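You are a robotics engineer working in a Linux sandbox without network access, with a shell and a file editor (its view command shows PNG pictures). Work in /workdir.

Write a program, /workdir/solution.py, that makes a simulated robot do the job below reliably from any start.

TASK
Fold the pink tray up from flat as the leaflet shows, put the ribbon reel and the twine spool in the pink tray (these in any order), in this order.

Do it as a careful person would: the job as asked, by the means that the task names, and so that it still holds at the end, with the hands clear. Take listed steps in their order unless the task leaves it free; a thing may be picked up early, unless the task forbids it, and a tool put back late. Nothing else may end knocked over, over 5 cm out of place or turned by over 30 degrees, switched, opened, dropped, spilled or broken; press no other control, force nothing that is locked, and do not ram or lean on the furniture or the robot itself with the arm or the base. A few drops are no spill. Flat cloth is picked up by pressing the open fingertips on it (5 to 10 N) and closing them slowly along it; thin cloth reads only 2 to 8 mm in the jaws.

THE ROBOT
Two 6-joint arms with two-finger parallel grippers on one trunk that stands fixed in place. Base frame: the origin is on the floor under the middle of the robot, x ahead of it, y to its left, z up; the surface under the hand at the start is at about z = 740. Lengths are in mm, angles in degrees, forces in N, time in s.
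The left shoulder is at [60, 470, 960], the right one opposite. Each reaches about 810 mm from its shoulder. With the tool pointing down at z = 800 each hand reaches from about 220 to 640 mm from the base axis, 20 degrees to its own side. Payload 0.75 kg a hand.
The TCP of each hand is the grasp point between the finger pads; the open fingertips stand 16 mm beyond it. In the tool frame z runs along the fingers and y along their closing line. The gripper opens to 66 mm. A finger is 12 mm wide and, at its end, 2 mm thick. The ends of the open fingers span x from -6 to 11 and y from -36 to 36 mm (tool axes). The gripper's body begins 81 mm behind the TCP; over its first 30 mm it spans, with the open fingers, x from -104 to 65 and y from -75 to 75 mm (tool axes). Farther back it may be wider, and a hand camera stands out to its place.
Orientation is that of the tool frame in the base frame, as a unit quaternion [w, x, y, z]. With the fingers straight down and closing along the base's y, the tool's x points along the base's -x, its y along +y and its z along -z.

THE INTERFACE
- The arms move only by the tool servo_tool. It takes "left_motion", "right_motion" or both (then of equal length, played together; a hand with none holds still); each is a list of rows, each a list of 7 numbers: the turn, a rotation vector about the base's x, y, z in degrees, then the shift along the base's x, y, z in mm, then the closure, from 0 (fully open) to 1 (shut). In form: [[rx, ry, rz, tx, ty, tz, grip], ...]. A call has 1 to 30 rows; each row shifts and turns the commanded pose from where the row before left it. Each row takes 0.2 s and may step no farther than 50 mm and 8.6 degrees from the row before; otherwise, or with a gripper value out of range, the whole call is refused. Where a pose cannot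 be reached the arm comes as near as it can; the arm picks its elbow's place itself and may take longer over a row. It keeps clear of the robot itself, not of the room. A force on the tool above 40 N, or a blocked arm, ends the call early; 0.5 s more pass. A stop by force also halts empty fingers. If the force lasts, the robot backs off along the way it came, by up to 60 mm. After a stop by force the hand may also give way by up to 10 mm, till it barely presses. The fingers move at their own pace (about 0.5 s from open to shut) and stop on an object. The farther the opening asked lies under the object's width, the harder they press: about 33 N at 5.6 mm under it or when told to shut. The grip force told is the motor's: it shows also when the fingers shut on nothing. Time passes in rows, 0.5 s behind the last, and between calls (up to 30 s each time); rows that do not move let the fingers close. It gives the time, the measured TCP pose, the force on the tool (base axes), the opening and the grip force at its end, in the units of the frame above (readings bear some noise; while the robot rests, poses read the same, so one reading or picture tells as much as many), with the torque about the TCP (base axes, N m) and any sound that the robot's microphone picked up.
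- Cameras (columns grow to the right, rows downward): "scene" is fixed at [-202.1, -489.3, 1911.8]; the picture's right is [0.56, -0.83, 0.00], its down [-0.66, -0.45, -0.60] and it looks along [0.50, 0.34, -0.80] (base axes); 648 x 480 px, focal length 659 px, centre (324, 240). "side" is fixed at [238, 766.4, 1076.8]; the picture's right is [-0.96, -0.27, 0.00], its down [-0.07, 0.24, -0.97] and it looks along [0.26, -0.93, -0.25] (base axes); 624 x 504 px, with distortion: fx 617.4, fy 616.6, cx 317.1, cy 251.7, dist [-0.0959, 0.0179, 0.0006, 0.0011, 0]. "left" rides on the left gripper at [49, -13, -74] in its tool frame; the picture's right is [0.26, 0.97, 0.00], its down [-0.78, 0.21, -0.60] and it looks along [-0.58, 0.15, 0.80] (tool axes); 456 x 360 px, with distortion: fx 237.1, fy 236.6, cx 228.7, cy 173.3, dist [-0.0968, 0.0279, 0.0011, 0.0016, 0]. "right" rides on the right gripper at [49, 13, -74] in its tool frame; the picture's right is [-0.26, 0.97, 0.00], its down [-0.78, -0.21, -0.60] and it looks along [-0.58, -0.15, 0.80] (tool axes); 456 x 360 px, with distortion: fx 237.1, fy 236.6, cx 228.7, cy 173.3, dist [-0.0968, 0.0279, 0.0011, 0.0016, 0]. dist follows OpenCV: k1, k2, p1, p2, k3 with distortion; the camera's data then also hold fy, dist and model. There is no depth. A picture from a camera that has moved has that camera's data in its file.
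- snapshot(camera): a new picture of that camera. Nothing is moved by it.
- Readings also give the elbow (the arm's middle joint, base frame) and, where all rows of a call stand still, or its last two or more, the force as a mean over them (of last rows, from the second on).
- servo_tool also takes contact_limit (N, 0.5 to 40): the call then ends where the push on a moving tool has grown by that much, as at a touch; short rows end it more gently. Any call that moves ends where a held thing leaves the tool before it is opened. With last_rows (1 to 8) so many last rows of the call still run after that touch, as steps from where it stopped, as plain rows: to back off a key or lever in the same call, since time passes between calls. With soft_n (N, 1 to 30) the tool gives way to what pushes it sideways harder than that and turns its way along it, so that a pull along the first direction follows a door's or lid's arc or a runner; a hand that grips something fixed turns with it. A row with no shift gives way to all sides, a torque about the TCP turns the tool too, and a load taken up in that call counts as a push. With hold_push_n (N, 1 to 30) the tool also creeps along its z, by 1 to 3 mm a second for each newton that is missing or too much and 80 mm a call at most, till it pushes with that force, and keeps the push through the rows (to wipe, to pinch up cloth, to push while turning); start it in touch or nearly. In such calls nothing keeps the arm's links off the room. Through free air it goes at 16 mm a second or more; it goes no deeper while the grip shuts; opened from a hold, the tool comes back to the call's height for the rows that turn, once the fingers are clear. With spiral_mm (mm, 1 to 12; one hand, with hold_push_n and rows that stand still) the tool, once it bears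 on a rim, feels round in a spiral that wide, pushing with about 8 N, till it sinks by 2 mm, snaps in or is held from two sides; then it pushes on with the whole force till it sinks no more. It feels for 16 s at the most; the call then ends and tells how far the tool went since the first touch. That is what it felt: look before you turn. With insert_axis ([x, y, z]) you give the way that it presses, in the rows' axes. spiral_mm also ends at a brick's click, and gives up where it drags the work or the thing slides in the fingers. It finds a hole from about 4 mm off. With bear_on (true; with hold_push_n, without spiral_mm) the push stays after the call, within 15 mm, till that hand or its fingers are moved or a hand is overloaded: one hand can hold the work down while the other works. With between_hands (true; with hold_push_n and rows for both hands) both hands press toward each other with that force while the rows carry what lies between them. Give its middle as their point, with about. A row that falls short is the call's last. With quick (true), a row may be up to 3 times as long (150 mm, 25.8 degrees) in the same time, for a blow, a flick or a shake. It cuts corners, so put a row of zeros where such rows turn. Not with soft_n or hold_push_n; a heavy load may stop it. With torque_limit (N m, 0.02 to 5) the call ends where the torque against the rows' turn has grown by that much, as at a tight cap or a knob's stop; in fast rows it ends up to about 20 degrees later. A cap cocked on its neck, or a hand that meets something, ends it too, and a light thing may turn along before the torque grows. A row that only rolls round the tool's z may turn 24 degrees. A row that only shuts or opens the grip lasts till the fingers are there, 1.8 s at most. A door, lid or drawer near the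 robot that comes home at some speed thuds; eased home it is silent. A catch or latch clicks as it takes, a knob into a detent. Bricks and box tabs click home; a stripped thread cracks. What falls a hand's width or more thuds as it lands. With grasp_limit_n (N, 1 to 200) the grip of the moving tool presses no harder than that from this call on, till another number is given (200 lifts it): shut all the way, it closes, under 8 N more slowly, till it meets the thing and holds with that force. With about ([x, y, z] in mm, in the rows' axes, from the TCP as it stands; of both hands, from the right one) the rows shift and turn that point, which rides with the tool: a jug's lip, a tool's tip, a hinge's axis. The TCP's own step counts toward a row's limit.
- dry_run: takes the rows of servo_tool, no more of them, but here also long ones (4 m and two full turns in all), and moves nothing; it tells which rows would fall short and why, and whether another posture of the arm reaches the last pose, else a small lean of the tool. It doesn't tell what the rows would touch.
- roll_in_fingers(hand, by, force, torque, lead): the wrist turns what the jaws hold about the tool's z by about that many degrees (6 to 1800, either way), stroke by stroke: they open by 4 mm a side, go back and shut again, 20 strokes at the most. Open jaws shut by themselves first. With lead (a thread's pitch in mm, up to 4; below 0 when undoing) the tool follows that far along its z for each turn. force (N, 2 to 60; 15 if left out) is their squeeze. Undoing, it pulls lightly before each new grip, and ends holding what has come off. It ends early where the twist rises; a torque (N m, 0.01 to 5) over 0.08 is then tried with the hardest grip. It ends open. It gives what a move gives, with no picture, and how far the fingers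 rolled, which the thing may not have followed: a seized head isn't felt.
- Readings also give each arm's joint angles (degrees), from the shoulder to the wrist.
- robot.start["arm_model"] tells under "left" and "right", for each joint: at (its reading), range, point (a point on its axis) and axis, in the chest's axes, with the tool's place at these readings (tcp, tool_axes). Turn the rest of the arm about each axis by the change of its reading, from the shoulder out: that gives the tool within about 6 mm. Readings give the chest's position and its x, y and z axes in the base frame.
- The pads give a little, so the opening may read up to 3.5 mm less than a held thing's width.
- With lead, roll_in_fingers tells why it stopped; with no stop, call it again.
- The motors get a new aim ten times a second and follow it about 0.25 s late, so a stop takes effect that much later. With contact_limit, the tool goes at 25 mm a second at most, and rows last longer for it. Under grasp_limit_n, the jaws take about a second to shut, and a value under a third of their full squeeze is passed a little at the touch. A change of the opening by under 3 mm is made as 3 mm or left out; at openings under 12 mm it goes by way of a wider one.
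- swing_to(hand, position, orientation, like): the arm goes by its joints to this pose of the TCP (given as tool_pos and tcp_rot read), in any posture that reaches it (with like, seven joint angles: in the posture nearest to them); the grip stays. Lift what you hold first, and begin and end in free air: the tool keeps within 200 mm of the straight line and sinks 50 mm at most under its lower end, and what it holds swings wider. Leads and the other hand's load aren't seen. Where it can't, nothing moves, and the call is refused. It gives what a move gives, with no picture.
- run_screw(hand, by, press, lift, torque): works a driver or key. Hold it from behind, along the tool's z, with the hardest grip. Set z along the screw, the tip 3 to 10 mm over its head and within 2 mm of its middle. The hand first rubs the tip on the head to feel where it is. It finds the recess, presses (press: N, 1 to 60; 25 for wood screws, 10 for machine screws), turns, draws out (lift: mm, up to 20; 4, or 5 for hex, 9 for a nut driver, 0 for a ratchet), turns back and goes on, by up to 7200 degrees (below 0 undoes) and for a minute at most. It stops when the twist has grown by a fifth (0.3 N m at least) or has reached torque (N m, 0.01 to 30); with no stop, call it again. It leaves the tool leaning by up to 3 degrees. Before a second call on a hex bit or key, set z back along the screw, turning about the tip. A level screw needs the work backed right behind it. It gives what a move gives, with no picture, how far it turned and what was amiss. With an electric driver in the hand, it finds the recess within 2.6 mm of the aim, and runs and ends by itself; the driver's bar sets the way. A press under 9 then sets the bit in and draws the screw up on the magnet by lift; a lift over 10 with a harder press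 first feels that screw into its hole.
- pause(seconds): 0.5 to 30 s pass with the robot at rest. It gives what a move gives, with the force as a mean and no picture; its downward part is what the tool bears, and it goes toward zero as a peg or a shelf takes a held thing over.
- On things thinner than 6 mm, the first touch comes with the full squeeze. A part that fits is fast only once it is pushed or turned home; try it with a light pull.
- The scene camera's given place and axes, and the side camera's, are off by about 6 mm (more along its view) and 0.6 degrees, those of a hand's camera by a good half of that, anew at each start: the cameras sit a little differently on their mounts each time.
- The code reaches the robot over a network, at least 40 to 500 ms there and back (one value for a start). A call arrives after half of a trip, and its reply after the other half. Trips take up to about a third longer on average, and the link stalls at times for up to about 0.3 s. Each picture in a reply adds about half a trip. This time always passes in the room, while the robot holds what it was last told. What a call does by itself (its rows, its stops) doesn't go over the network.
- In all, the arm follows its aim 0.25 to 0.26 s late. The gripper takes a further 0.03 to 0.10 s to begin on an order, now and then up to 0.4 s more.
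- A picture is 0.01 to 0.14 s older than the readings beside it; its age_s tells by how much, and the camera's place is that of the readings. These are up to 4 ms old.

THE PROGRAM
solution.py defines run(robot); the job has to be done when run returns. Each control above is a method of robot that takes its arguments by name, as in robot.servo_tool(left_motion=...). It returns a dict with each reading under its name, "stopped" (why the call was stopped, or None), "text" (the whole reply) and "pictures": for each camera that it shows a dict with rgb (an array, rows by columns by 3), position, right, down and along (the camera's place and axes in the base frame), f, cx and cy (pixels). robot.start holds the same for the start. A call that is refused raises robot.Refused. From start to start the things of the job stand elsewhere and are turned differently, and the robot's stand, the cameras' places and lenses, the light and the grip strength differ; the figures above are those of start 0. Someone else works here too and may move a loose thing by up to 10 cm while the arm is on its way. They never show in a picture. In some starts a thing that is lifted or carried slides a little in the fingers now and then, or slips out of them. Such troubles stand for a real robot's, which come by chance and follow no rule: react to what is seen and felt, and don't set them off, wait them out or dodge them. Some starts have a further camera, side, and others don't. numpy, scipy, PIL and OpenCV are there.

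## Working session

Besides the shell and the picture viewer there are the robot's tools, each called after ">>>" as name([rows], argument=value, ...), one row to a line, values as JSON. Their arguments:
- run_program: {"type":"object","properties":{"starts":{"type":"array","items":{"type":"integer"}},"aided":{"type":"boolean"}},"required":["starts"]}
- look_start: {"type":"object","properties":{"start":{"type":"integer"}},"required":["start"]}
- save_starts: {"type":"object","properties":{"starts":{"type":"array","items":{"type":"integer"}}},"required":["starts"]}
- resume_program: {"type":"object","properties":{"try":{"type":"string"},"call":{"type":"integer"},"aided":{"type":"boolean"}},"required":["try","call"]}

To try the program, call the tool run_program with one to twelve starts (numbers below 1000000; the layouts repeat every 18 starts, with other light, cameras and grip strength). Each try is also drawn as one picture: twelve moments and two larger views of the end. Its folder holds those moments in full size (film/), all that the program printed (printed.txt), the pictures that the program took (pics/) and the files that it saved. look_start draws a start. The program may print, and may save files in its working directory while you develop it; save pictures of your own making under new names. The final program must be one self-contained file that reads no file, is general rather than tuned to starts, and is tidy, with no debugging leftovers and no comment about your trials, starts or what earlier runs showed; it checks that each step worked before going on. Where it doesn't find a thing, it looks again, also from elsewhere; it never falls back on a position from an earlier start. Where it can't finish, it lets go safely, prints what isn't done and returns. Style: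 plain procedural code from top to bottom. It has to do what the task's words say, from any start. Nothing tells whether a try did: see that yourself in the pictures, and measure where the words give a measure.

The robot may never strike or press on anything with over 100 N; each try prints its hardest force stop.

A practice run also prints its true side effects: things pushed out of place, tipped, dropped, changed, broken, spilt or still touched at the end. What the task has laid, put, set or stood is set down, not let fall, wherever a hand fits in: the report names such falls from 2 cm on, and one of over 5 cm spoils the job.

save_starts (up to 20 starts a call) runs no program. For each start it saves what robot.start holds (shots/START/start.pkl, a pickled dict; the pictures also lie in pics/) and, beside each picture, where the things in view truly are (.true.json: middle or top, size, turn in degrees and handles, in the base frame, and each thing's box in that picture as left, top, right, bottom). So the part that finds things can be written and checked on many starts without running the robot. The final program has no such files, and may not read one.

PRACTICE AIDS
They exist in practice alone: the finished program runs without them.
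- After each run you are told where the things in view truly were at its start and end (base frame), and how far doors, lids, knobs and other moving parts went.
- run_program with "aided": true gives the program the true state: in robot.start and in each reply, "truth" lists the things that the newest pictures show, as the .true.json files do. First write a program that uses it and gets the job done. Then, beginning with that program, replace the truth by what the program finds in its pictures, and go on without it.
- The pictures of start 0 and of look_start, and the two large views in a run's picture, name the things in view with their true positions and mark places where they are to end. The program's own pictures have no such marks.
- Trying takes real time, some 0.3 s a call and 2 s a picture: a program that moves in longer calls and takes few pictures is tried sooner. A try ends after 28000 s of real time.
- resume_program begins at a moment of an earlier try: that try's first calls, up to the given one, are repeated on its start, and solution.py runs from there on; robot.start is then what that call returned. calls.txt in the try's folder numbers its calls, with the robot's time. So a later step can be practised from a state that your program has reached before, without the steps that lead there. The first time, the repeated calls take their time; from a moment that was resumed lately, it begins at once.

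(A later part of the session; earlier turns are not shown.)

View /workdir/tmp/leaf.png

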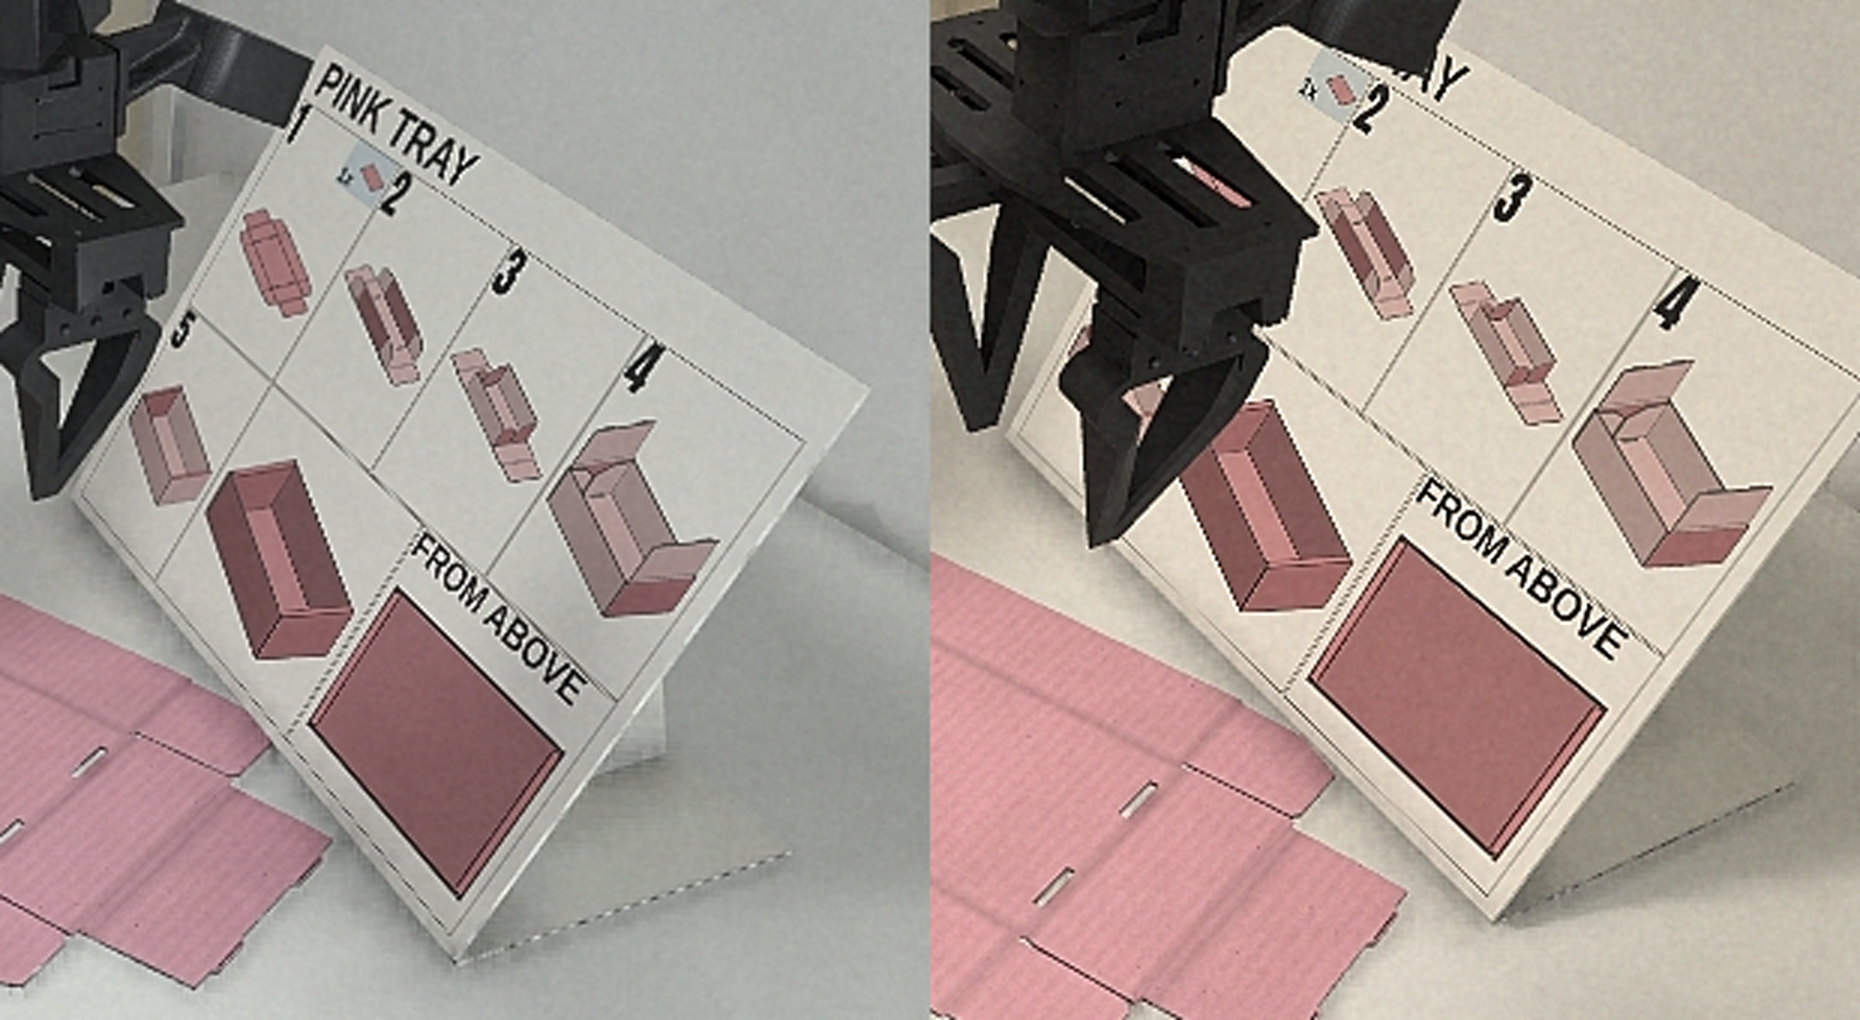

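View /workdir/tmp/blank.png

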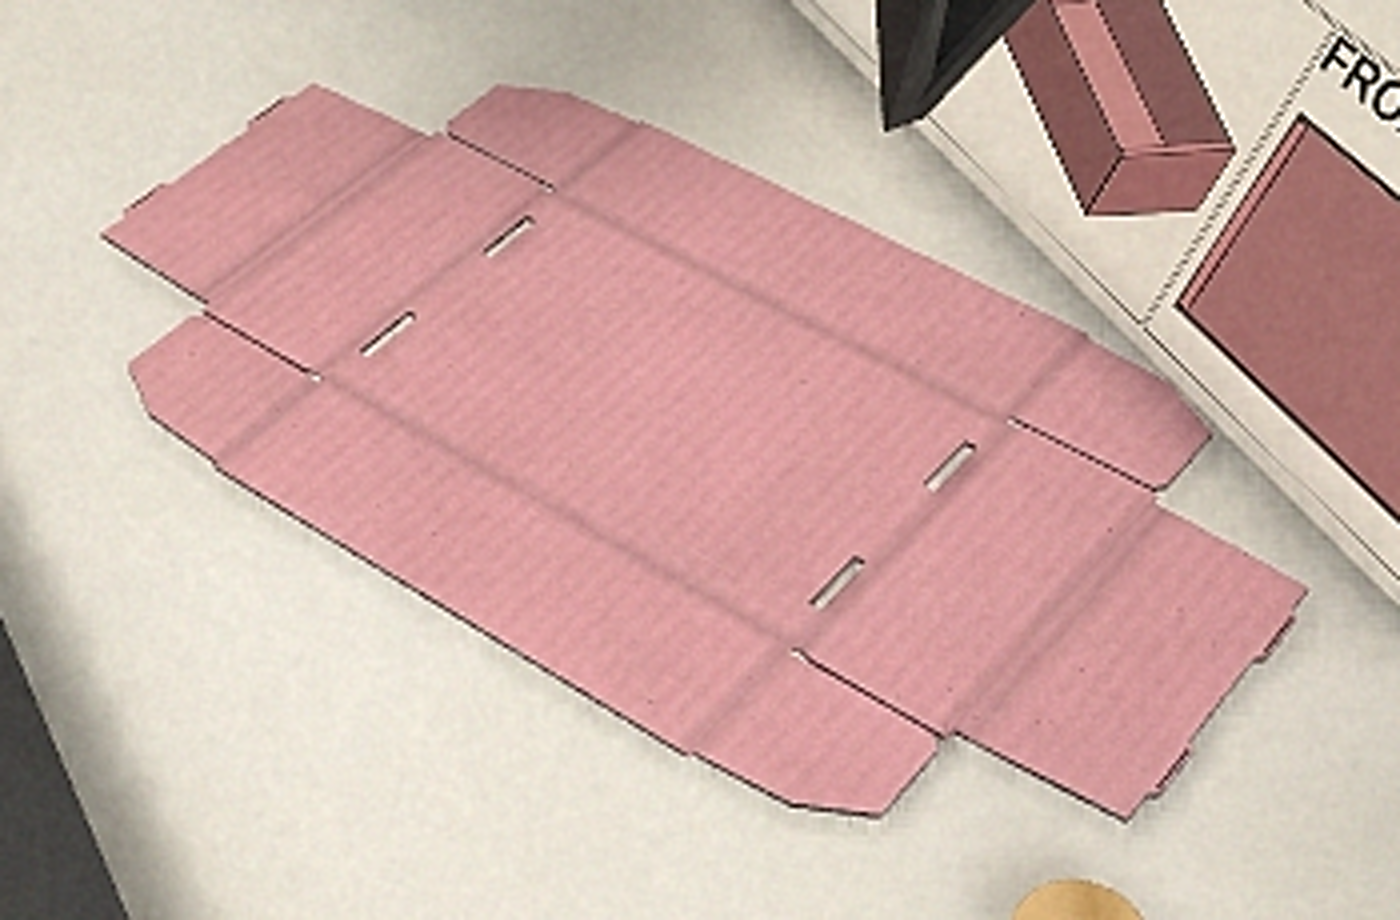

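```bash
cd /workdir; cat > solution.py <<'EOF'
import numpy as np, time, os, sys, pickle
def run(robot):
    print(os.getcwd(), sys.version, os.listdir('.'))
    print([m for m in dir(robot) if not m.startswith('_')])
    print(robot.start.keys())
    t=time.time()
    r=robot.servo_tool(left_motion=[[0,0,0,10,0,-20,0]]*5)
    print(time.time()-t, r.keys(), r['pictures'].keys()); print(r['text'])
    r=robot.servo_tool(left_motion=[[0,0,0,0,0,0,0]]*2)
    print(r['left_tool_pos'],r['left_tcp_rot'],r['clock'])
    r=robot.servo_tool(left_motion=[[0,0,0,0,0,0,0]]*2)
    print(r['left_tool_pos'],r['left_tcp_rot'],r['clock'])
    for i in range(8):
        r=robot.servo_tool(left_motion=[[0,0,0,1,0,0,0]])
        print(r['left_tool_pos'],r['left_tcp_rot'],r['clock'],r['left_contact_force'])
    for i in range(8):
        r=robot.servo_tool(left_motion=[[0,0,0,0,0,2,0]])
        print(r['left_tool_pos'],r['left_tcp_rot'],r['clock'],r['left_contact_force'])
    t=time.time()
    r=robot.snapshot(camera='left')
    print(time.time()-t, r.keys(), r['pictures'].keys()); print(r['text'])
    r=robot.servo_tool(left_motion=[[0,0,0,0,0,0,1]]*4)
    print(r['text'])
    r=robot.snapshot(camera='left')
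    r=robot.snapshot(camera='side')
    r=robot.dry_run(left_motion=[[0,0,0,500,0,0,1]])
    print(r)
    r=robot.servo_tool(left_motion=[[0,0,0,0,0,-20,1]]*6)
    print(r['text'])
    r=robot.servo_tool(left_motion=[[0,0,0,0,0,-5,1]]*20,contact_limit=5)
    print(r['text'])
    r=robot.snapshot(camera='left')
    r=robot.snapshot(camera='side')
    print(r['truth'])
EOF
```

```text
(no output)
```

>>> run_program(starts=[0], aided=true)

```text
start 0: the program ran to its end; ended at 26 s after 28 calls; force stops 0; side effects: ct box right back ear is still touched; picture: runs/002_start0/film.png
truly, at the start (base frame, mm): pink tray middle [458.0, -121.0, 741.0], turned 73.0 degrees; ribbon reel middle [494.0, 240.0, 750.0], turned -106.0 degrees; pink tray inside top [454.0, -120.0, 743.0], turned 73.0 degrees; twine spool middle [503.0, -481.0, 755.0], turned 95.0 degrees; pink tray right back ear middle [408.0, 35.0, 741.0], turned to 0.0 degrees (shut 90.0, open 0.0); pink tray back wall middle [366.0, -93.0, 741.0], turned to 0.0 degrees (shut 90.0, open 0.0); pink tray right outer wall middle [499.0, 10.0, 741.0], turned to 0.0 degrees (shut 90.0, open 0.0); pink tray right wall top middle [509.0, 41.0, 741.0], turned to 0.0 degrees (shut 90.0, open 0.0); pink tray right inner wall middle [518.0, 71.0, 741.0], turned to 0.0 degrees (shut 90.0, open 0.0); pink tray left inner wall middle [397.0, -314.0, 741.0], turned to 0.0 degrees (shut 90.0, open 0.0); pink tray left wall top middle [407.0, -283.0, 741.0], turned to 0.0 degrees (shut 90.0, open 0.0); pink tray left front ear middle [507.0, -278.0, 741.0], turned to 0.0 degrees (shut 90.0, open 0.0); pink tray left outer wall middle [416.0, -253.0, 741.0], turned to 0.0 degrees (shut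 90.0, open 0.0); pink tray right front ear middle [588.0, -21.0, 741.0], turned to 0.0 degrees (shut 90.0, open 0.0); pink tray left back ear middle [327.0, -222.0, 741.0], turned to 0.0 degrees (shut 90.0, open 0.0); pink tray front wall middle [549.0, -150.0, 741.0], turned to 0.0 degrees (shut 90.0, open 0.0)
truly, at the end (base frame, mm): pink tray middle [458.0, -122.0, 742.0], turned 73.0 degrees; ribbon reel middle [494.0, 240.0, 750.0], turned -106.0 degrees; pink tray inside top [454.0, -121.0, 743.0], turned 73.0 degrees; twine spool middle [503.0, -481.0, 755.0], turned 95.0 degrees; pink tray right back ear middle [409.0, 34.0, 742.0], turned to -0.0 degrees (shut 90.0, open 0.0); pink tray right wall top middle [509.0, 40.0, 742.0], turned to -0.0 degrees (shut 90.0, open 0.0); pink tray right outer wall middle [499.0, 9.0, 742.0], turned to -0.0 degrees (shut 90.0, open 0.0); pink tray right inner wall middle [519.0, 70.0, 742.0], turned to -0.0 degrees (shut 90.0, open 0.0); pink tray back wall middle [367.0, -94.0, 742.0], turned to -0.0 degrees (shut 90.0, open 0.0); pink tray right front ear middle [588.0, -22.0, 742.0], turned to -0.0 degrees (shut 90.0, open 0.0); pink tray front wall middle [549.0, -151.0, 742.0], turned to 0.0 degrees (shut 90.0, open 0.0); pink tray left back ear middle [328.0, -222.0, 742.0], turned to 0.0 degrees (shut 90.0, open 0.0); pink tray left outer wall middle [417.0, -253.0, 742.0], turned to 0.0 degrees (shut 90.0, open 0.0); pink tray left inner wall middle [397.0, -315.0, 742.0], turned to -0.0 degrees (shut 90.0, open 0.0); pink tray left wall top middle [407.0, -284.0, 742.0], turned to -0.0 degrees (shut 90.0, open 0.0); pink tray left front ear middle [507.0, -279.0, 742.0], turned to 0.0 degrees (shut 90.0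, open 0.0)
truly, parts that move: pink tray right back ear turns from 90 (shut) to 0 (open) degrees: 0 at the start, 0 to 0 on the way, -0 at the end; pink tray back wall turns from 90 (shut) to 0 (open) degrees: 0 at the start, 0 to 0 on the way, -0 at the end; pink tray right outer wall turns from 90 (shut) to 0 (open) degrees: 0 at the start, 0 to 0 on the way, -0 at the end; pink tray right wall top turns from 90 (shut) to 0 (open) degrees: 0 at the start, 0 to 0 on the way, -0 at the end; pink tray right inner wall turns from 90 (shut) to 0 (open) degrees: 0 at the start, 0 to 0 on the way, -0 at the end; pink tray left inner wall turns from 90 (shut) to 0 (open) degrees: 0 at the start, 0 to 0 on the way, -0 at the end; pink tray left wall top turns from 90 (shut) to 0 (open) degrees: 0 at the start, 0 to 0 on the way, -0 at the end; pink tray left front ear turns from 90 (shut) to 0 (open) degrees: 0 at the start, 0 to 0 on the way, 0 at the end
0, 'tilt': 0, 'foot_top_z': [740.0, 770.0]}, {'name': 'pink tray right back ear', 'centre': [409.0, 34.0, 742.0], 'handles': [[420.0, 57.0, 742.0]], 'moves': 'turns', 'axis': [0.95, -0.3, 0.0], 'pivot': [398.0, 7.0, 742.0], 'now': -0.0, 'shut_open': [90.0, 0.0]}, {'name': 'pink tray right wall top', 'centre': [509.0, 40.0, 742.0], 'moves': 'turns', 'axis': [0.95, -0.3, 0.0], 'pivot': [508.0, 36.0, 742.0], 'now': -0.0, 'shut_open': [90.0, 0.0]}, {'name': 'pink tray right outer wall', 'centre': [499.0, 9.0, 742.0], 'moves': 'turns', 'axis': [0.95, -0.3, 0.0], 'pivot': [491.0, -19.0, 742.0], 'now': -0.0, 'shut_open': [90.0, 0.0]}, {'name': 'pink tray right inner wall', 'centre': [519.0, 70.0, 742.0], 'handles': [[525.0, 90.0, 742.0]], 'moves': 'turns', 'axis': [0.95, -0.3, 0.0], 'pivot': [510.0, 43.0, 742.0], 'now': -0.0, 'shut_open':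 [90.0, 0.0]}, {'name': 'pink tray back wall', 'centre': [367.0, -94.0, 742.0], 'moves': 'turns', 'axis': [0.3, 0.95, 0.0], 'pivot': [395.0, -102.0, 742.0], 'now': -0.0, 'shut_open': [90.0, 0.0]}, {'name': 'pink tray right front ear', 'centre': [588.0, -22.0, 742.0], 'handles': [[592.0, 3.0, 742.0]], 'moves': 'turns', 'axis': [0.95, -0.3, 0.0], 'pivot': [581.0, -51.0, 742.0], 'now': -0.0, 'shut_open': [90.0, 0.0]}, {'name': 'pink tray front wall', 'centre': [549.0, -151.0, 742.0], 'moves': 'turns', 'axis': [-0.3, -0.95, 0.0], 'pivot': [521.0, -142.0, 742.0], 'now': 0.0, 'shut_open': [90.0, 0.0]}, {'name': 'pink tray left back ear', 'centre': [328.0, -222.0, 742.0], 'handles': [[324.0, -247.0, 742.0]], 'moves': 'turns', 'axis': [-0.95, 0.3, 0.0], 'pivot': [335.0, -193.0, 742.0], 'now': 0.0, 'shut_open': [90.0, 0.0]}, {'name': 'pink tray left outer wall', 'centre': [417.0, -253.0, 742.0], 'moves': 'turns', 'axis': [-0.95, 0.3, 0.0], 'pivot': [425.0, -226.0, 742.0], 'now': 0.0, 'shut_open': [90.0, 0.0]}, {'name': 'pink tray left inner wall', 'centre': [397.0, -315.0, 742.0], 'handles': [[391.0, -334.0, 742.0]], 'moves': 'turns', 'axis': [-0.95, 0.3, 0.0], 'pivot': [406.0, -287.0, 742.0], 'now': -0.0, 'shut_open': [90.0, 0.0]}, {'name': 'pink tray left wall top', 'centre': [407.0, -284.0, 742.0], 'moves': 'turns', 'axis': [-0.95, 0.3, 0.0], 'pivot': [408.0, -281.0, 742.0], 'now': -0.0, 'shut_open': [90.0, 0.0]}, {'name': 'pink tray left front ear', 'centre': [507.0, -279.0, 742.0], 'handles': [[496.0, -301.0, 742.0]], 'moves': 'turns', 'axis': [-0.95, 0.3, 0.0], 'pivot': [518.0, -251.0, 742.0], 'now': 0.0, 'shut_open': [90.0, 0.0]}]
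```

```bash
cd /workdir; ls -R runs | head -50; cut -c1-400 runs/002_start0/printed.txt; cut -c1-200 runs/002_start0/calls.txt | head -40
```

```text
runs:
002_start0

runs/002_start0:
calls.txt
film
film.png
pics
printed.txt
solution.py

runs/002_start0/film:
00_0s.png
01_0s.png
02_5s.png
03_5s.png
04_11s.png
05_11s.png
06_16s.png
07_16s.png
08_22s.png
09_22s.png
10_26s.png
11_26s.png

runs/002_start0/pics:
000_left.json
000_left.png
000_right.json
000_right.png
000_scene.json
000_scene.png
000_side.json
000_side.png
023_left.json
023_left.png
025_left.json
025_left.png
026_side.json
026_side.png
031_left.json
031_left.png
032_side.json
032_side.png
/workdir/runs/002_start0 3.13.15 (main, Aug  5 2026, 12:25:43) [GCC 15.3.0] ['.link', 'solution.py', 'printed.txt', 'pics']
['Refused', 'start']
dict_keys(['stopped', 'text', 'clock', 'left_tool_pos', 'left_tcp_rot', 'left_contact_force', 'left_ft_torque', 'left_finger_gap', 'left_gripper_force', 'left_joint angles', 'left_elbow', 'right_tool_pos', 'right_tcp_rot', 'right_contact_force', 'right_ft_torque', 'right_finger_gap', 'right_gripper_force', 'right_joint angles', 'right_elbow', 'chest position', 'chest axes', 'truth', 'pictures', 'a
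1.086115837097168 dict_keys(['stopped', 'text', 'clock', 'left_tool_pos', 'left_tcp_rot', 'left_contact_force', 'left_ft_torque', 'left_finger_gap', 'left_gripper_force', 'left_joint angles', 'left_elbow', 'right_tool_pos', 'right_tcp_rot', 'right_contact_force', 'right_ft_torque', 'right_finger_gap', 'right_gripper_force', 'right_joint angles', 'right_elbow', "left joints allow a turn about the t
clock: 1.6
left_tool_pos: [392.8, 70.2, 917.6]
left_tcp_rot: [-0.004, 0.002, 1.0, 0.004]
left_contact_force: [-0.3, 0.6, 2.6]
left_ft_torque: [0.07, 0.03, 0.08]
left_finger_gap: 66.0
left_gripper_force: 0.0
left_joint angles: [50.2, 36.6, 0.0, 62.6, 0.1, 81.6, 50.0]
left_elbow: [205.1, 296.1, 1164.9]
right_tool_pos: [439.0, -408.6, 1057.2]
right_tcp_rot: [-0.011, -0.001, 1.0, -0.003]
right_contact_force: [-1.5, -0.3, 0.3]
right_ft_torque: [0.06, -0.06, 0.05]
right_finger_gap: 66.0
right_gripper_force: 0.0
right_joint angles: [9.3, 5.6, 0.0, 83.6, -0.1, 92.1, 9.1]
right_elbow: [147.0, -455.9, 1253.0]
left joints allow a turn about the tool's z of: [220.0, -120.0]
chest position: [-0.1, 0.1, 959.9]
chest axes: [[1.0, 0.0, 0.0], [0.0, 1.0, 0.0], [0.0, 0.0, 1.0]]
[393.1, 70.0, 917.3] [-0.004, 0.002, 1.0, 0.004] 2.7
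[393.2, 70.2, 916.9] [-0.004, 0.002, 1.0, 0.004] 3.8
[393.5, 70.5, 916.8] [-0.004, 0.002, 1.0, 0.004] 4.6 [-3.4, 2.2, 1.4]
[393.5, 71.5, 914.9] [-0.006, 0.002, 1.0, 0.007] 5.5 [-6.4, 6.6, -0.5]
[394.8, 72.9, 914.2] [-0.008, 0.002, 1.0, 0.008] 6.3 [-5.6, 6.3, -0.7]
[395.4, 73.0, 913.0] [-0.008, 0.002, 1.0, 0.008] 7.3 [-9.3, 8.3, -1.8]
[396.1, 72.9, 913.2] [-0.008, 0.002, 1.0, 0.008] 8.1 [-8.6, 9.0, -1.4]
[397.8, 73.2, 913.3] [-0.008, 0.002, 1.0, 0.008] 9.0 [-7.9, 8.5, -1.8]
[398.0, 73.2, 913.4] [-0.008, 0.002, 1.0, 0.008] 9.9 [-9.0, 8.9, -1.5]
[398.7, 72.9, 913.4] [-0.008, 0.003, 1.0, 0.008] 10.7 [-8.2, 8.8, -1.6]
[398.7, 73.3, 914.1] [-0.008, 0.003, 1.0, 0.009] 11.6 [-8.3, 7.8, -1.5]
[399.3, 72.8, 916.0] [-0.008, 0.003, 1.0, 0.008] 12.4 [-6.7, 7.7, -0.8]
[398.7, 73.4, 916.4] [-0.01, 0.003, 1.0, 0.01] 13.3 [-7.6, 6.8, -1.6]
[399.0, 73.3, 919.0] [-0.009, 0.003, 1.0, 0.01] 14.1 [-7.6, 8.3, -1.8]
[399.9, 72.8, 921.3] [-0.008, 0.003, 1.0, 0.009] 15.0 [-7.4, 6.8, -1.4]
[399.8, 73.0, 921.9] [-0.009, 0.003, 1.0, 0.009] 16.0 [-7.9, 7.9, -2.0]
[399.6, 73.4, 923.6] [-0.01, 0.003, 1.0, 0.011] 16.8 [-7.1, 7.8, -1.8]
[399.9, 73.1, 926.5] [-0.01, 0.003, 1.0, 0.01] 17.8 [-6.5, 7.2, -1.6]
0.5707724094390869 dict_keys(['stopped', 'text', 'taken', 'truth', 'pictures']) dict_keys(['left'])
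taken
clock: 19.9
left_tool_pos: [399.8, 73.0, 926.8]
left_tcp_rot: [-0.01, 0.004, 1.0, 0.01]
left_contact_force: [-5.4, 4.2, -0.8]
left_mean force: [-4.19, 4.03, -1.15]
left_ft_torque: [0.01, -0.07, 0.08]
left_finger_gap: 0.0
left_gripper_force: 25.5
left_joint angles: [49.4, 37.7, 0.0, 59.0, 0.2, 85.0, 48.9]
left_elbow: [210.0, 294.8, 1161.0]
right_tool_pos: [439.1, -408.5, 1057.1]
right_tcp_rot: [-0.011, -0.001, 1.0, -0.003]
right_contact_force: [-0.5, 0.5, -0.5]
right_mean force: [-0.78, -0.24, -0.06]
right_ft_torque: [0.03, 0.01, -0.03]
right_finger_gap: 66.0
right_gripper_force: 0.0
right_joint angles: [9.3, 5.6, 0.0, 83.6, -0.1, 92.1, 9.2]
right_elbow: [148.0, -455.9, 1253.0]
left joints allow a turn about the tool's z of: [220.0, -120.0]
chest position: [-0.1, 0.1, 959.9]
chest axes: [[1.0, 0.0, 0.0], [0.0, 1.0, 0.0], [0.0, 0.0, 1.0]]
{'stopped': None, 'text': 'left hand would fall short: row 1 (row 1: the arm is stretched; short by 423.0 mm and 0.0 degrees; no clear posture reaches the last pose from here)', 'left hand would fall short': 'row 1 (row 1: the arm is stretched; short by 423.0 mm and 0.0 degrees; no clear posture reaches the last pose from here)', 'truth': [{'name': 'pink tray', 'centre': [458.0, -121.0, 741.0], 's
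clock: 22.3
left_tool_pos: [400.8, 73.1, 814.9]
left_tcp_rot: [-0.005, 0.002, 1.0, 0.003]
left_contact_force: [1.3, -1.4, 2.5]
left_ft_torque: [0.1, 0.04, 0.02]
left_finger_gap: 0.0
left_gripper_force: 25.8
left_joint angles: [49.3, 43.9, 0.0, 69.7, 0.2, 67.1, 48.9]
left_elbow: [224.0, 280.0, 1135.1]
right_tool_pos: [439.1, -408.5, 1057.1]
right_tcp_rot: [-0.011, -0.001, 1.0, -0.003]
right_contact_force: [-0.9, 0.4, -0.1]
right_ft_torque: [0.03, -0.02, 0.01]
right_finger_gap: 66.0
right_gripper_force: 0.0
right_joint angles: [9.3, 5.6, 0.0, 83.6, -0.1, 92.1, 9.2]
right_elbow: [148.0, -455.9, 1253.0]
left joints allow a turn about the tool's z of: [220.0, -120.0]
chest position: [-0.1, 0.1, 959.9]
chest axes: [[1.0, 0.0, 0.0], [0.0, 1.0, 0.0], [0.0, 0.0, 1.0]]
clock: 25.7
left_tool_pos: [401.7, 72.3, 758.7]
left_tcp_rot: [-0.003, 0.002, 1.0, 0.001]
left_contact_force: [-1.1, 1.9, -0.1]
left_ft_torque: [-0.03, -0.12, 0.01]
left_finger_gap: 0.0
left_gripper_force: 25.8
left_joint angles: [49.2, 49.4, 0.0, 70.9, 0.3, 60.0, 48.9]
left_elbow: [234.1, 268.0, 1110.0]
right_tool_pos: [439.1, -408.5, 1057.1]
right_tcp_rot: [-0.011, -0.001, 1.0, -0.003]
right_contact_force: [-0.6, -0.4, 0.5]
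right_ft_torque: [0.03, 0.0, 0.05]
right_finger_gap: 66.0
right_gripper_force: 0.0
right_joint angles: [9.3, 5.7, 0.0, 83.6, -0.1, 92.1, 9.2]
right_elbow: [148.0, -455.9, 1253.0]
left joints allow a turn about the tool's z of: [220.0, -120.0]
chest position: [-0.1, 0.1, 959.9]
chest axes: [[1.0, 0.0, 0.0], [0.0, 1.0, 0.0], [0.0, 0.0, 1.0]]
stopped in row 14 (left hand): the force on the tool changed by as much as was asked; the commanded pose now lies on the row's line, as far along as the tool got
[{'name': 'pink tray', 'centre': [458.0, -122.0, 742.0], 'size': [216.0, 133.0, 3.0], 'yaw': 73.0, 'tilt': 0, 'foot_top_z': [740.0, 743.0]}, {'name': 'ribbon reel', 'centre': [494.0, 240.0, 750.0], 'size': [52.0, 52.0, 20.0], 'yaw': -106.0, 'tilt': 0, 'foot_top_z': [740.0, 760.0]}, {'name': 'pink tray inside', 'top': [454.0, -121.0, 743.0], 'size': [172.0, 106.0], 'yaw': 73.0}, {'name': 'twine spo
1 1.6 s servo_tool
2 2.7 s servo_tool
3 3.8 s servo_tool
4 4.6 s servo_tool
5 5.5 s servo_tool
6 6.3 s servo_tool
7 7.3 s servo_tool
8 8.1 s servo_tool
9 9.0 s servo_tool
10 9.9 s servo_tool
11 10.7 s servo_tool
12 11.6 s servo_tool
13 12.4 s servo_tool
14 13.3 s servo_tool
15 14.1 s servo_tool
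16 15.0 s servo_tool
17 16.0 s servo_tool
18 16.8 s servo_tool
19 17.8 s servo_tool
20 17.9 s snapshot
21 19.9 s servo_tool
22 20.0 s snapshot
23 20.2 s snapshot
24 20.4 s dry_run
25 22.3 s servo_tool
26 25.7 s servo_tool
27 25.9 s snapshot
28 26.1 s snapshot
```

```bash
cd /workdir; python3 -c "
import cv2,numpy as np
p='runs/002_start0/pics/'
a=[cv2.resize(cv2.imread(p+n),(912,720),interpolation=cv2.INTER_CUBIC) for n in ['023_left.png','031_left.png']]
s=cv2.imread(p+'032_side.png')
s=cv2.resize(s[60:420,150:606],(912,720),interpolation=cv2.INTER_CUBIC)
b=cv2.resize(cv2.imread(p+'025_left.png'),(912,720),interpolation=cv2.INTER_CUBIC)
cv2.imwrite('tmp/a.png',np.vstack([np.hstack(a),np.hstack([b,s])]))
"
```

```text
(no output)
```

View /workdir/tmp/a.png

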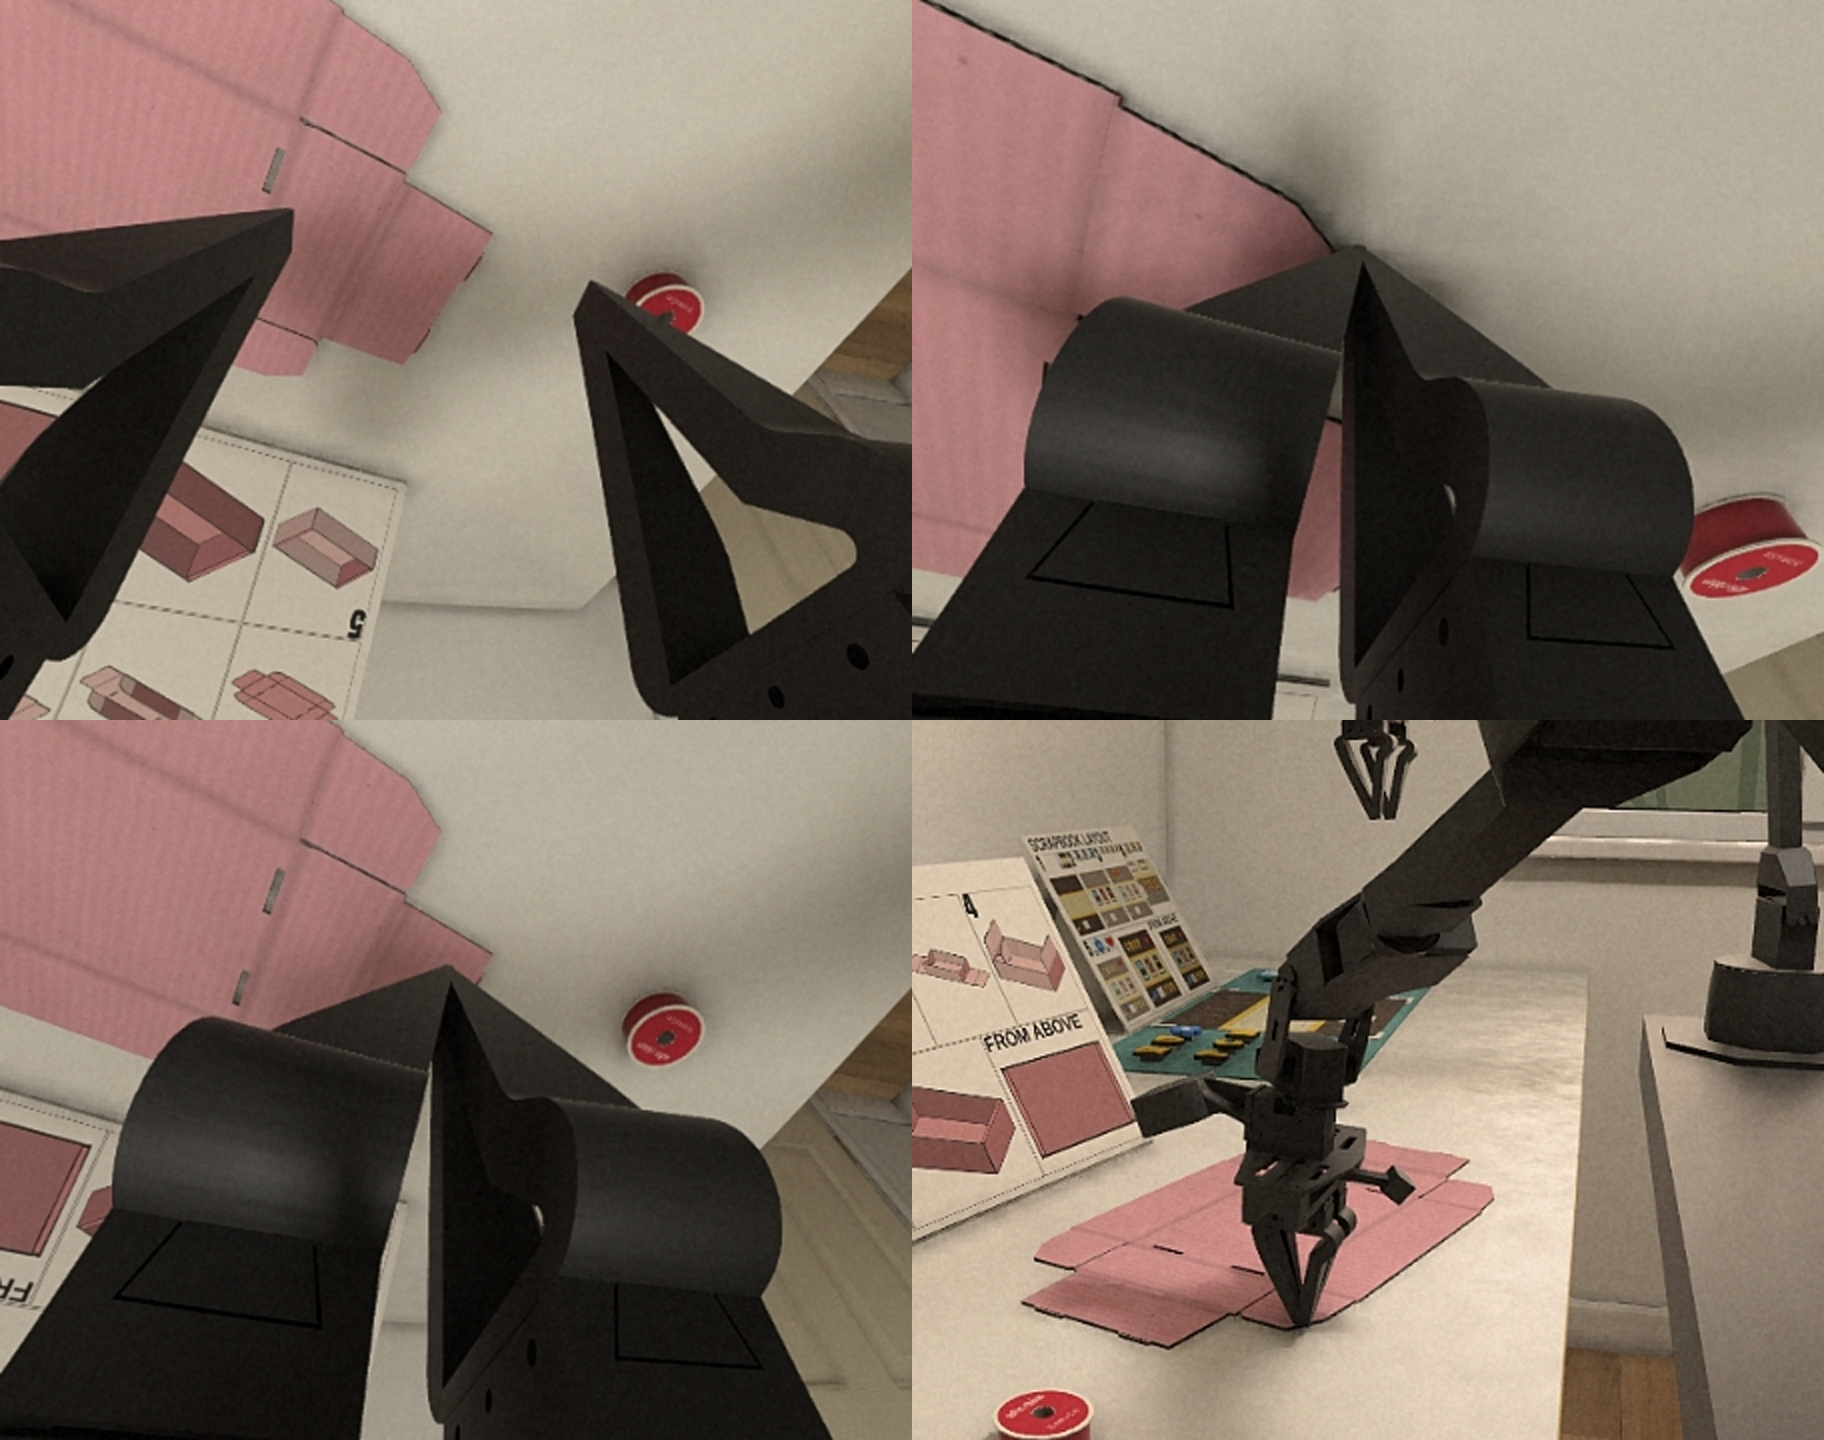

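```bash
mkdir -p /workdir/dev; cd /workdir/dev; cat > kin.py <<'EOF'
import numpy as np
from scipy.spatial.transform import Rotation as Rot
def rot(axis,deg):
    a=np.array(axis,float); return Rot.from_rotvec(a/np.linalg.norm(a)*np.radians(deg)).as_matrix()
def qmat(q): return Rot.from_quat([q[1],q[2],q[3],q[0]]).as_matrix()
def matq(R):
    q=Rot.from_matrix(R).as_quat(); return [float(q[3]),float(q[0]),float(q[1]),float(q[2])]
def unit(v): v=np.array(v,float); return v/np.linalg.norm(v)
def fk(model,q,chest=np.array([0,0,960.])):
    R=np.eye(3); t=np.zeros(3); pts=[]
    for a,p,at,qi in zip(model['axis'],model['point'],model['at'],q):
        pts.append(R@np.array(p)+t+chest)
        if np.linalg.norm(a)<.5: continue
        r=rot(a,qi-at); p=np.array(p)
        t=R@(p-r@p)+t; R=R@r
    return R@np.array(model['tcp'])+t+chest, R@np.array(model['tool_axes']).T, pts
EOF
cd /workdir; python3 -c "
import sys; sys.path.insert(0,'dev')
from kin import *
import pickle
np.set_printoptions(precision=3,suppress=True)
s=pickle.load(open('shots/0/start.pkl','rb'))
for h in ['left','right']:
    m=s['arm_model'][h]
    p,R,pts=fk(m,[0]*7); print(h,p,R,np.array(pts))
    p,R,pts=fk(m,[0,0,0,90,0,0,0]); print(h,p,R,np.array(pts))
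m=s['arm_model']['left']
print(fk(m,[49.2, 49.4, 0.0, 70.9, 0.3, 60.0, 48.9])[:2])
print(qmat([-0.003, 0.002, 1.0, 0.001]))
"

```

```text
left [ 119.332  469.952 1759.733] [[ 1.     0.001 -0.001]
 [-0.001  1.     0.   ]
 [ 0.001  0.     1.   ]] [[  60.     470.     911.9  ]
 [  60.     470.     960.   ]
 [  60.     470.     960.   ]
 [ 119.537  469.989 1259.944]
 [ 119.517  470.024 1460.014]
 [ 119.454  470.031 1559.982]
 [ 119.459  469.988 1664.71 ]]
left [ 619.326  469.96  1260.149] [[ 0.001  0.     1.   ]
 [-0.001  1.     0.   ]
 [-1.    -0.001  0.001]] [[  60.     470.     911.9  ]
 [  60.     470.     960.   ]
 [  60.     470.     960.   ]
 [ 119.537  469.989 1259.944]
 [ 319.607  470.028 1259.964]
 [ 419.575  470.035 1260.028]
 [ 524.303  469.994 1260.022]]
right [ 119.434 -470.01  1759.748] [[ 1.    -0.001 -0.001]
 [ 0.001  1.     0.   ]
 [ 0.001 -0.     1.   ]] [[  60.    -470.     912.   ]
 [  60.    -470.     960.   ]
 [  60.    -470.     960.   ]
 [ 119.509 -470.035 1259.954]
 [ 119.466 -469.996 1459.983]
 [ 119.445 -469.976 1559.997]
 [ 119.436 -470.018 1664.724]]
right [ 619.303 -469.982 1260.029] [[ 0.001 -0.     1.   ]
 [ 0.001  1.     0.   ]
 [-1.     0.001  0.001]] [[  60.    -470.     912.   ]
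 [  60.    -470.     960.   ]
 [  60.    -470.     960.   ]
 [ 119.509 -470.035 1259.954]
 [ 319.537 -469.984 1259.996]
 [ 419.551 -469.959 1260.017]
 [ 524.278 -469.995 1260.027]]
(array([402.178,  72.301, 758.939]), array([[-1.   ,  0.002, -0.006],
       [ 0.002,  1.   ,  0.001],
       [ 0.006,  0.001, -1.   ]]))
[[-1.     0.004 -0.006]
 [ 0.004  1.     0.002]
 [ 0.006  0.002 -1.   ]]
```

```bash
cd /workdir/dev; cat >> kin.py <<'EOF'
SH={'left':np.array([60,470,960.]),'right':np.array([60,-470,960.])}
L1=np.hypot(59.5,300); A1=np.degrees(np.arctan2(59.5,300)); L2=300.; L3=199.7
def Ry(d): return rot([0,1,0],d)
def Rz(d): return rot([0,0,1],d)
def wrap(a): return (a+180)%360-180
def ik(hand,p,R):
    """both wrist branches, elbow up, in reading convention (6 joints)"""
    w=np.array(p)-L3*R[:,2]-SH[hand]
    q1=np.degrees(np.arctan2(w[1],w[0])); r=np.hypot(w[0],w[1]); d=np.hypot(r,w[2])
    if d>L1+L2-.01: return []
    ph=np.degrees(np.arctan2(r,w[2]))
    a=np.degrees(np.arccos((L1*L1+d*d-L2*L2)/(2*L1*d))); b=np.degrees(np.arccos((L2*L2+d*d-L1*L1)/(2*L2*d)))
    q2=ph-a-A1; q3=ph+b-q2
    M=(Rz(q1)@Ry(q2+q3)).T@R
    out=[]
    for s in (1,-1):
        q5=s*np.degrees(np.arccos(np.clip(M[2,2],-1,1)))
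        q4=np.degrees(np.arctan2(s*M[1,2],s*M[0,2])); q6=np.degrees(np.arctan2(s*M[2,1],-s*M[2,0]))
        g=-1 if hand=='left' else 1
        out.append(np.array([g*q1,q2,q3,g*q4,q5,g*q6]))
    return out
def tool(heading,tilt,roll=0):
    return Rz(heading)@Ry(180-tilt)@Rz(roll)
EOF
cat > ex.py <<'EOF'
import numpy as np, pickle, json, cv2, os
from kin import *
np.set_printoptions(precision=1,suppress=True,linewidth=200)
H=('left','right')
class S: pass
def init(rb):
    S.rb=rb; S.r=rb.start; S.n=0
    S.p={h:np.array(S.r[h+'_tool_pos']) for h in H}; S.R={h:qmat(S.r[h+'_tcp_rot']) for h in H}
    S.g={h:(0. if S.r[h+'_finger_gap']>60 else 1.) for h in H}
    S.truth={}; upd(S.r)
def save():
    pickle.dump((S.p,S.R,S.g,S.truth),open('state.pkl','wb'))
def load(run):
    S.p,S.R,S.g,S.truth=pickle.load(open(f'/workdir/runs/{run}/state.pkl','rb')); upd(S.r)
def upd(r):
    for t in r.get('truth',[]): S.truth[t['name'].replace('pink tray ','')]=t
    if 'left_tool_pos' in r: S.r=r
def frame():
    t=S.truth['pink tray']; a=t['yaw']; a=a if a>0 else a+180
    c=np.array(t['centre'][:2]+[740.]); F=Rz(a-90)   # local y: along the tray, to the left; local x: away
    return c,F,a-90
def W(x,y,z): c,F,_=frame(); return c+F@np.array([x,y,z],float)
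def Lc(p): c,F,_=frame(); return F.T@(np.array(p)-c)
def angles():
    c,F,_=frame(); o={}
    for n,t in S.truth.items():
        if 'now' not in t: continue
        k=n.split()
        flip=S.truth['pink tray']['yaw']<0
        sd={'right':'L','left':'R'} if not flip else {'right':'R','left':'L'}
        fb={'front':'f','back':'n'} if not flip else {'front':'n','back':'f'}
        if k[1]=='wall' and k[0] in fb: o[fb[k[0]]]=t['now']
        elif k[-1]=='ear': o['e'+sd[k[0]]+fb[k[1]]]=t['now']
        else: o[sd[k[0]]+{'outer':'o','wall':'t','inner':'i'}[k[1]]]=t['now']
    return o
def st(tag='',hands=H):
    a=angles(); t=S.truth['pink tray']
    s=f"{tag} t={S.r['clock']} tray {t['centre']} {t['yaw']} {t['tilt']} "+' '.join(f'{k}={a[k]:.0f}' for k in sorted(a) if abs(a[k])>=1)
    for h in hands:
        s+=f"\n     {h[0]} {Lc(S.r[h+'_tool_pos'])} err {frame()[1].T@(np.array(S.r[h+'_tool_pos'])-S.p[h])} F {np.array(S.r[h+'_contact_force'])@frame()[1]} gap {S.r[h+'_finger_gap']} q {np.delete(S.r[h+'_joint angles'],2).round()}"
    if S.r.get('stopped'): s+='\n     STOP '+S.r['stopped'][:150]
    for k in S.r:
        if 'sound' in k or 'heard' in k: s+=f'\n     {k}: {S.r[k]}'
    print(s)
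def snap(*cams):
    out=[]
    for c in cams:
        r=S.rb.snapshot(camera=c); upd(r); out.append(r['pictures'][c])
        S.n+=1; pickle.dump((r['pictures'][c],S.r,S.truth,c),open(f'snap{S.n:03d}_{c}.pkl','wb'))
    return out
def swing(h,p,R,like=None):
    kw={} if like is None else {'like':[float(x) for x in np.insert(like,2,0)]}
    upd(S.rb.swing_to(hand=h,position=[float(x) for x in p],orientation=matq(R),**kw)); S.p[h]=np.array(p,float); S.R[h]=R
def go(left=None,right=None,step=25,turn=7,**kw):
    """each: list of (p,R,g) waypoints (None keeps); same count for both hands"""
    ways={h:w for h,w in (('left',left),('right',right)) if w is not None}
    ways={h:([w] if isinstance(w,tuple) else w) for h,w in ways.items()}
    cur={h:(S.p[h],S.R[h],S.g[h]) for h in ways}; poses={h:[cur[h]] for h in ways}
    for i in range(len(next(iter(ways.values())))):
        tg={h:tuple(cur[h][k] if (k>=len(ways[h][i]) or ways[h][i][k] is None) else ways[h][i][k] for k in range(3)) for h in ways}
        rv={h:Rot.from_matrix(tg[h][1]@cur[h][1].T).as_rotvec() for h in ways}
        n=max(1,int(np.ceil(max(max(np.linalg.norm(tg[h][0]-cur[h][0])/step,np.degrees(np.linalg.norm(rv[h]))/turn) for h in ways)-1e-6)))
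        for h in ways:
            for k in range(1,n+1): poses[h].append((cur[h][0]+(tg[h][0]-cur[h][0])*k/n,Rot.from_rotvec(rv[h]*k/n).as_matrix()@cur[h][1],tg[h][2]))
        cur=tg
    N=len(next(iter(poses.values())))-1
    for a in range(0,N,30):
        b=min(N,a+30)
        rows={h+'_motion':[[float(x) for x in np.r_[np.degrees(Rot.from_matrix(P[k+1][1]@P[k][1].T).as_rotvec()),P[k+1][0]-P[k][0],P[k+1][2]]] for k in range(a,b)] for h,P in poses.items()}
        r=S.rb.servo_tool(**rows,**kw); upd(r)
        if r['stopped']:
            import re
            m=re.search(r'row (\d+)',r['stopped']); k=a+int(m.group(1)) if m else b
            for h,P in poses.items():
                d=P[k][0]-P[k-1][0]; d=d/max(np.linalg.norm(d),1e-9)
                S.p[h]=P[k][0]+d*(d@(np.array(r[h+'_tool_pos'])-P[k][0])); S.R[h]=P[k][1]; S.g[h]=P[k][2]
            return False
        for h,P in poses.items(): S.p[h],S.R[h],S.g[h]=P[b]
    return True
def rel(h,d,g=None): return (S.p[h]+frame()[1]@np.array(d,float),None,g)
EOF
cd /workdir; python3 -c "
import sys; sys.path.insert(0,'dev')
from kin import *
np.set_printoptions(precision=1,suppress=True)
print(ik('left',[401.7, 72.3, 758.7],qmat([-0.003, 0.002, 1.0, 0.001])))
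print(ik('right',[439.1, -408.5, 1057.1],qmat([-0.011, -0.001, 1.0, -0.003])))
print(tool(0,0))
for roll in (90,-90):
  for t in (45,55):
    R=tool(-90,t,roll); print(roll,R[:,0],R[:,1],ik('left',[385,215,776],R))
"
cat > solution.py <<'EOF'
import sys; sys.path.insert(0,'/workdir/dev')
from ex import *
def run(robot):
    init(robot); c,F,a=frame()
    swing('right',W(0,-40,80),tool(a+60,20)); go(right=(None,None,1.)); st('r')
    R=tool(a-90,50,90); print(R)
    low=1 if R[2,1]<0 else -1
    tip=np.array([0,35*low,16.])
    swing('left',W(0,250,60)-R@tip,R); st('l')
    snap('left','right','side','scene')
    go(right=rel('right',[0,0,-55])); go(right=rel('right',[0,0,-30]),step=3,contact_limit=5); st('touch')
    go(right=rel('right',[0,0,-6]),step=3); st('press')
    go(left=rel('left',[0,0,-45])); go(left=rel('left',[0,0,-40]),step=3,contact_limit=4); st('touch')
    snap('left','right','side')
    go(left=rel('left',[0,0,-2]))
    for i in range(8):
        go(left=rel('left',[0,-5,0]),step=3); snap('left'); st('in',['left'])
    snap('side','scene')
    save()
EOF
```

```text
[array([49.3, 49.4, 70.9,  0.2, 60. , 48.9]), array([  49.3,   49.4,   70.9, -179.8,  -60. , -131.1])]
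[array([ 9.3,  5.6, 83.6, -0.1, 92.1,  9.2]), array([   9.3,    5.6,   83.6,  179.9,  -92.1, -170.8])]
[[-1.  0.  0.]
 [ 0.  1.  0.]
 [-0.  0. -1.]]
90 [ 1.  0. -0.] [ 0.  -0.7  0.7] [array([ 19.3,  31.6, 121.3,  80.3,  42.6, 129.4]), array([ 19.3,  31.6, 121.3, -99.7, -42.6, -50.6])]
90 [ 1.  0. -0.] [ 0.  -0.6  0.8] [array([ 15.7,  35.9, 121.9,  89.1,  52.1, 117.5]), array([ 15.7,  35.9, 121.9, -90.9, -52.1, -62.5])]
-90 [-1. -0. -0.] [ 0.   0.7 -0.7] [array([ 19.3,  31.6, 121.3,  80.3,  42.6, -50.6]), array([ 19.3,  31.6, 121.3, -99.7, -42.6, 129.4])]
-90 [-1. -0. -0.] [ 0.   0.6 -0.8] [array([ 15.7,  35.9, 121.9,  89.1,  52.1, -62.5]), array([ 15.7,  35.9, 121.9, -90.9, -52.1, 117.5])]
```

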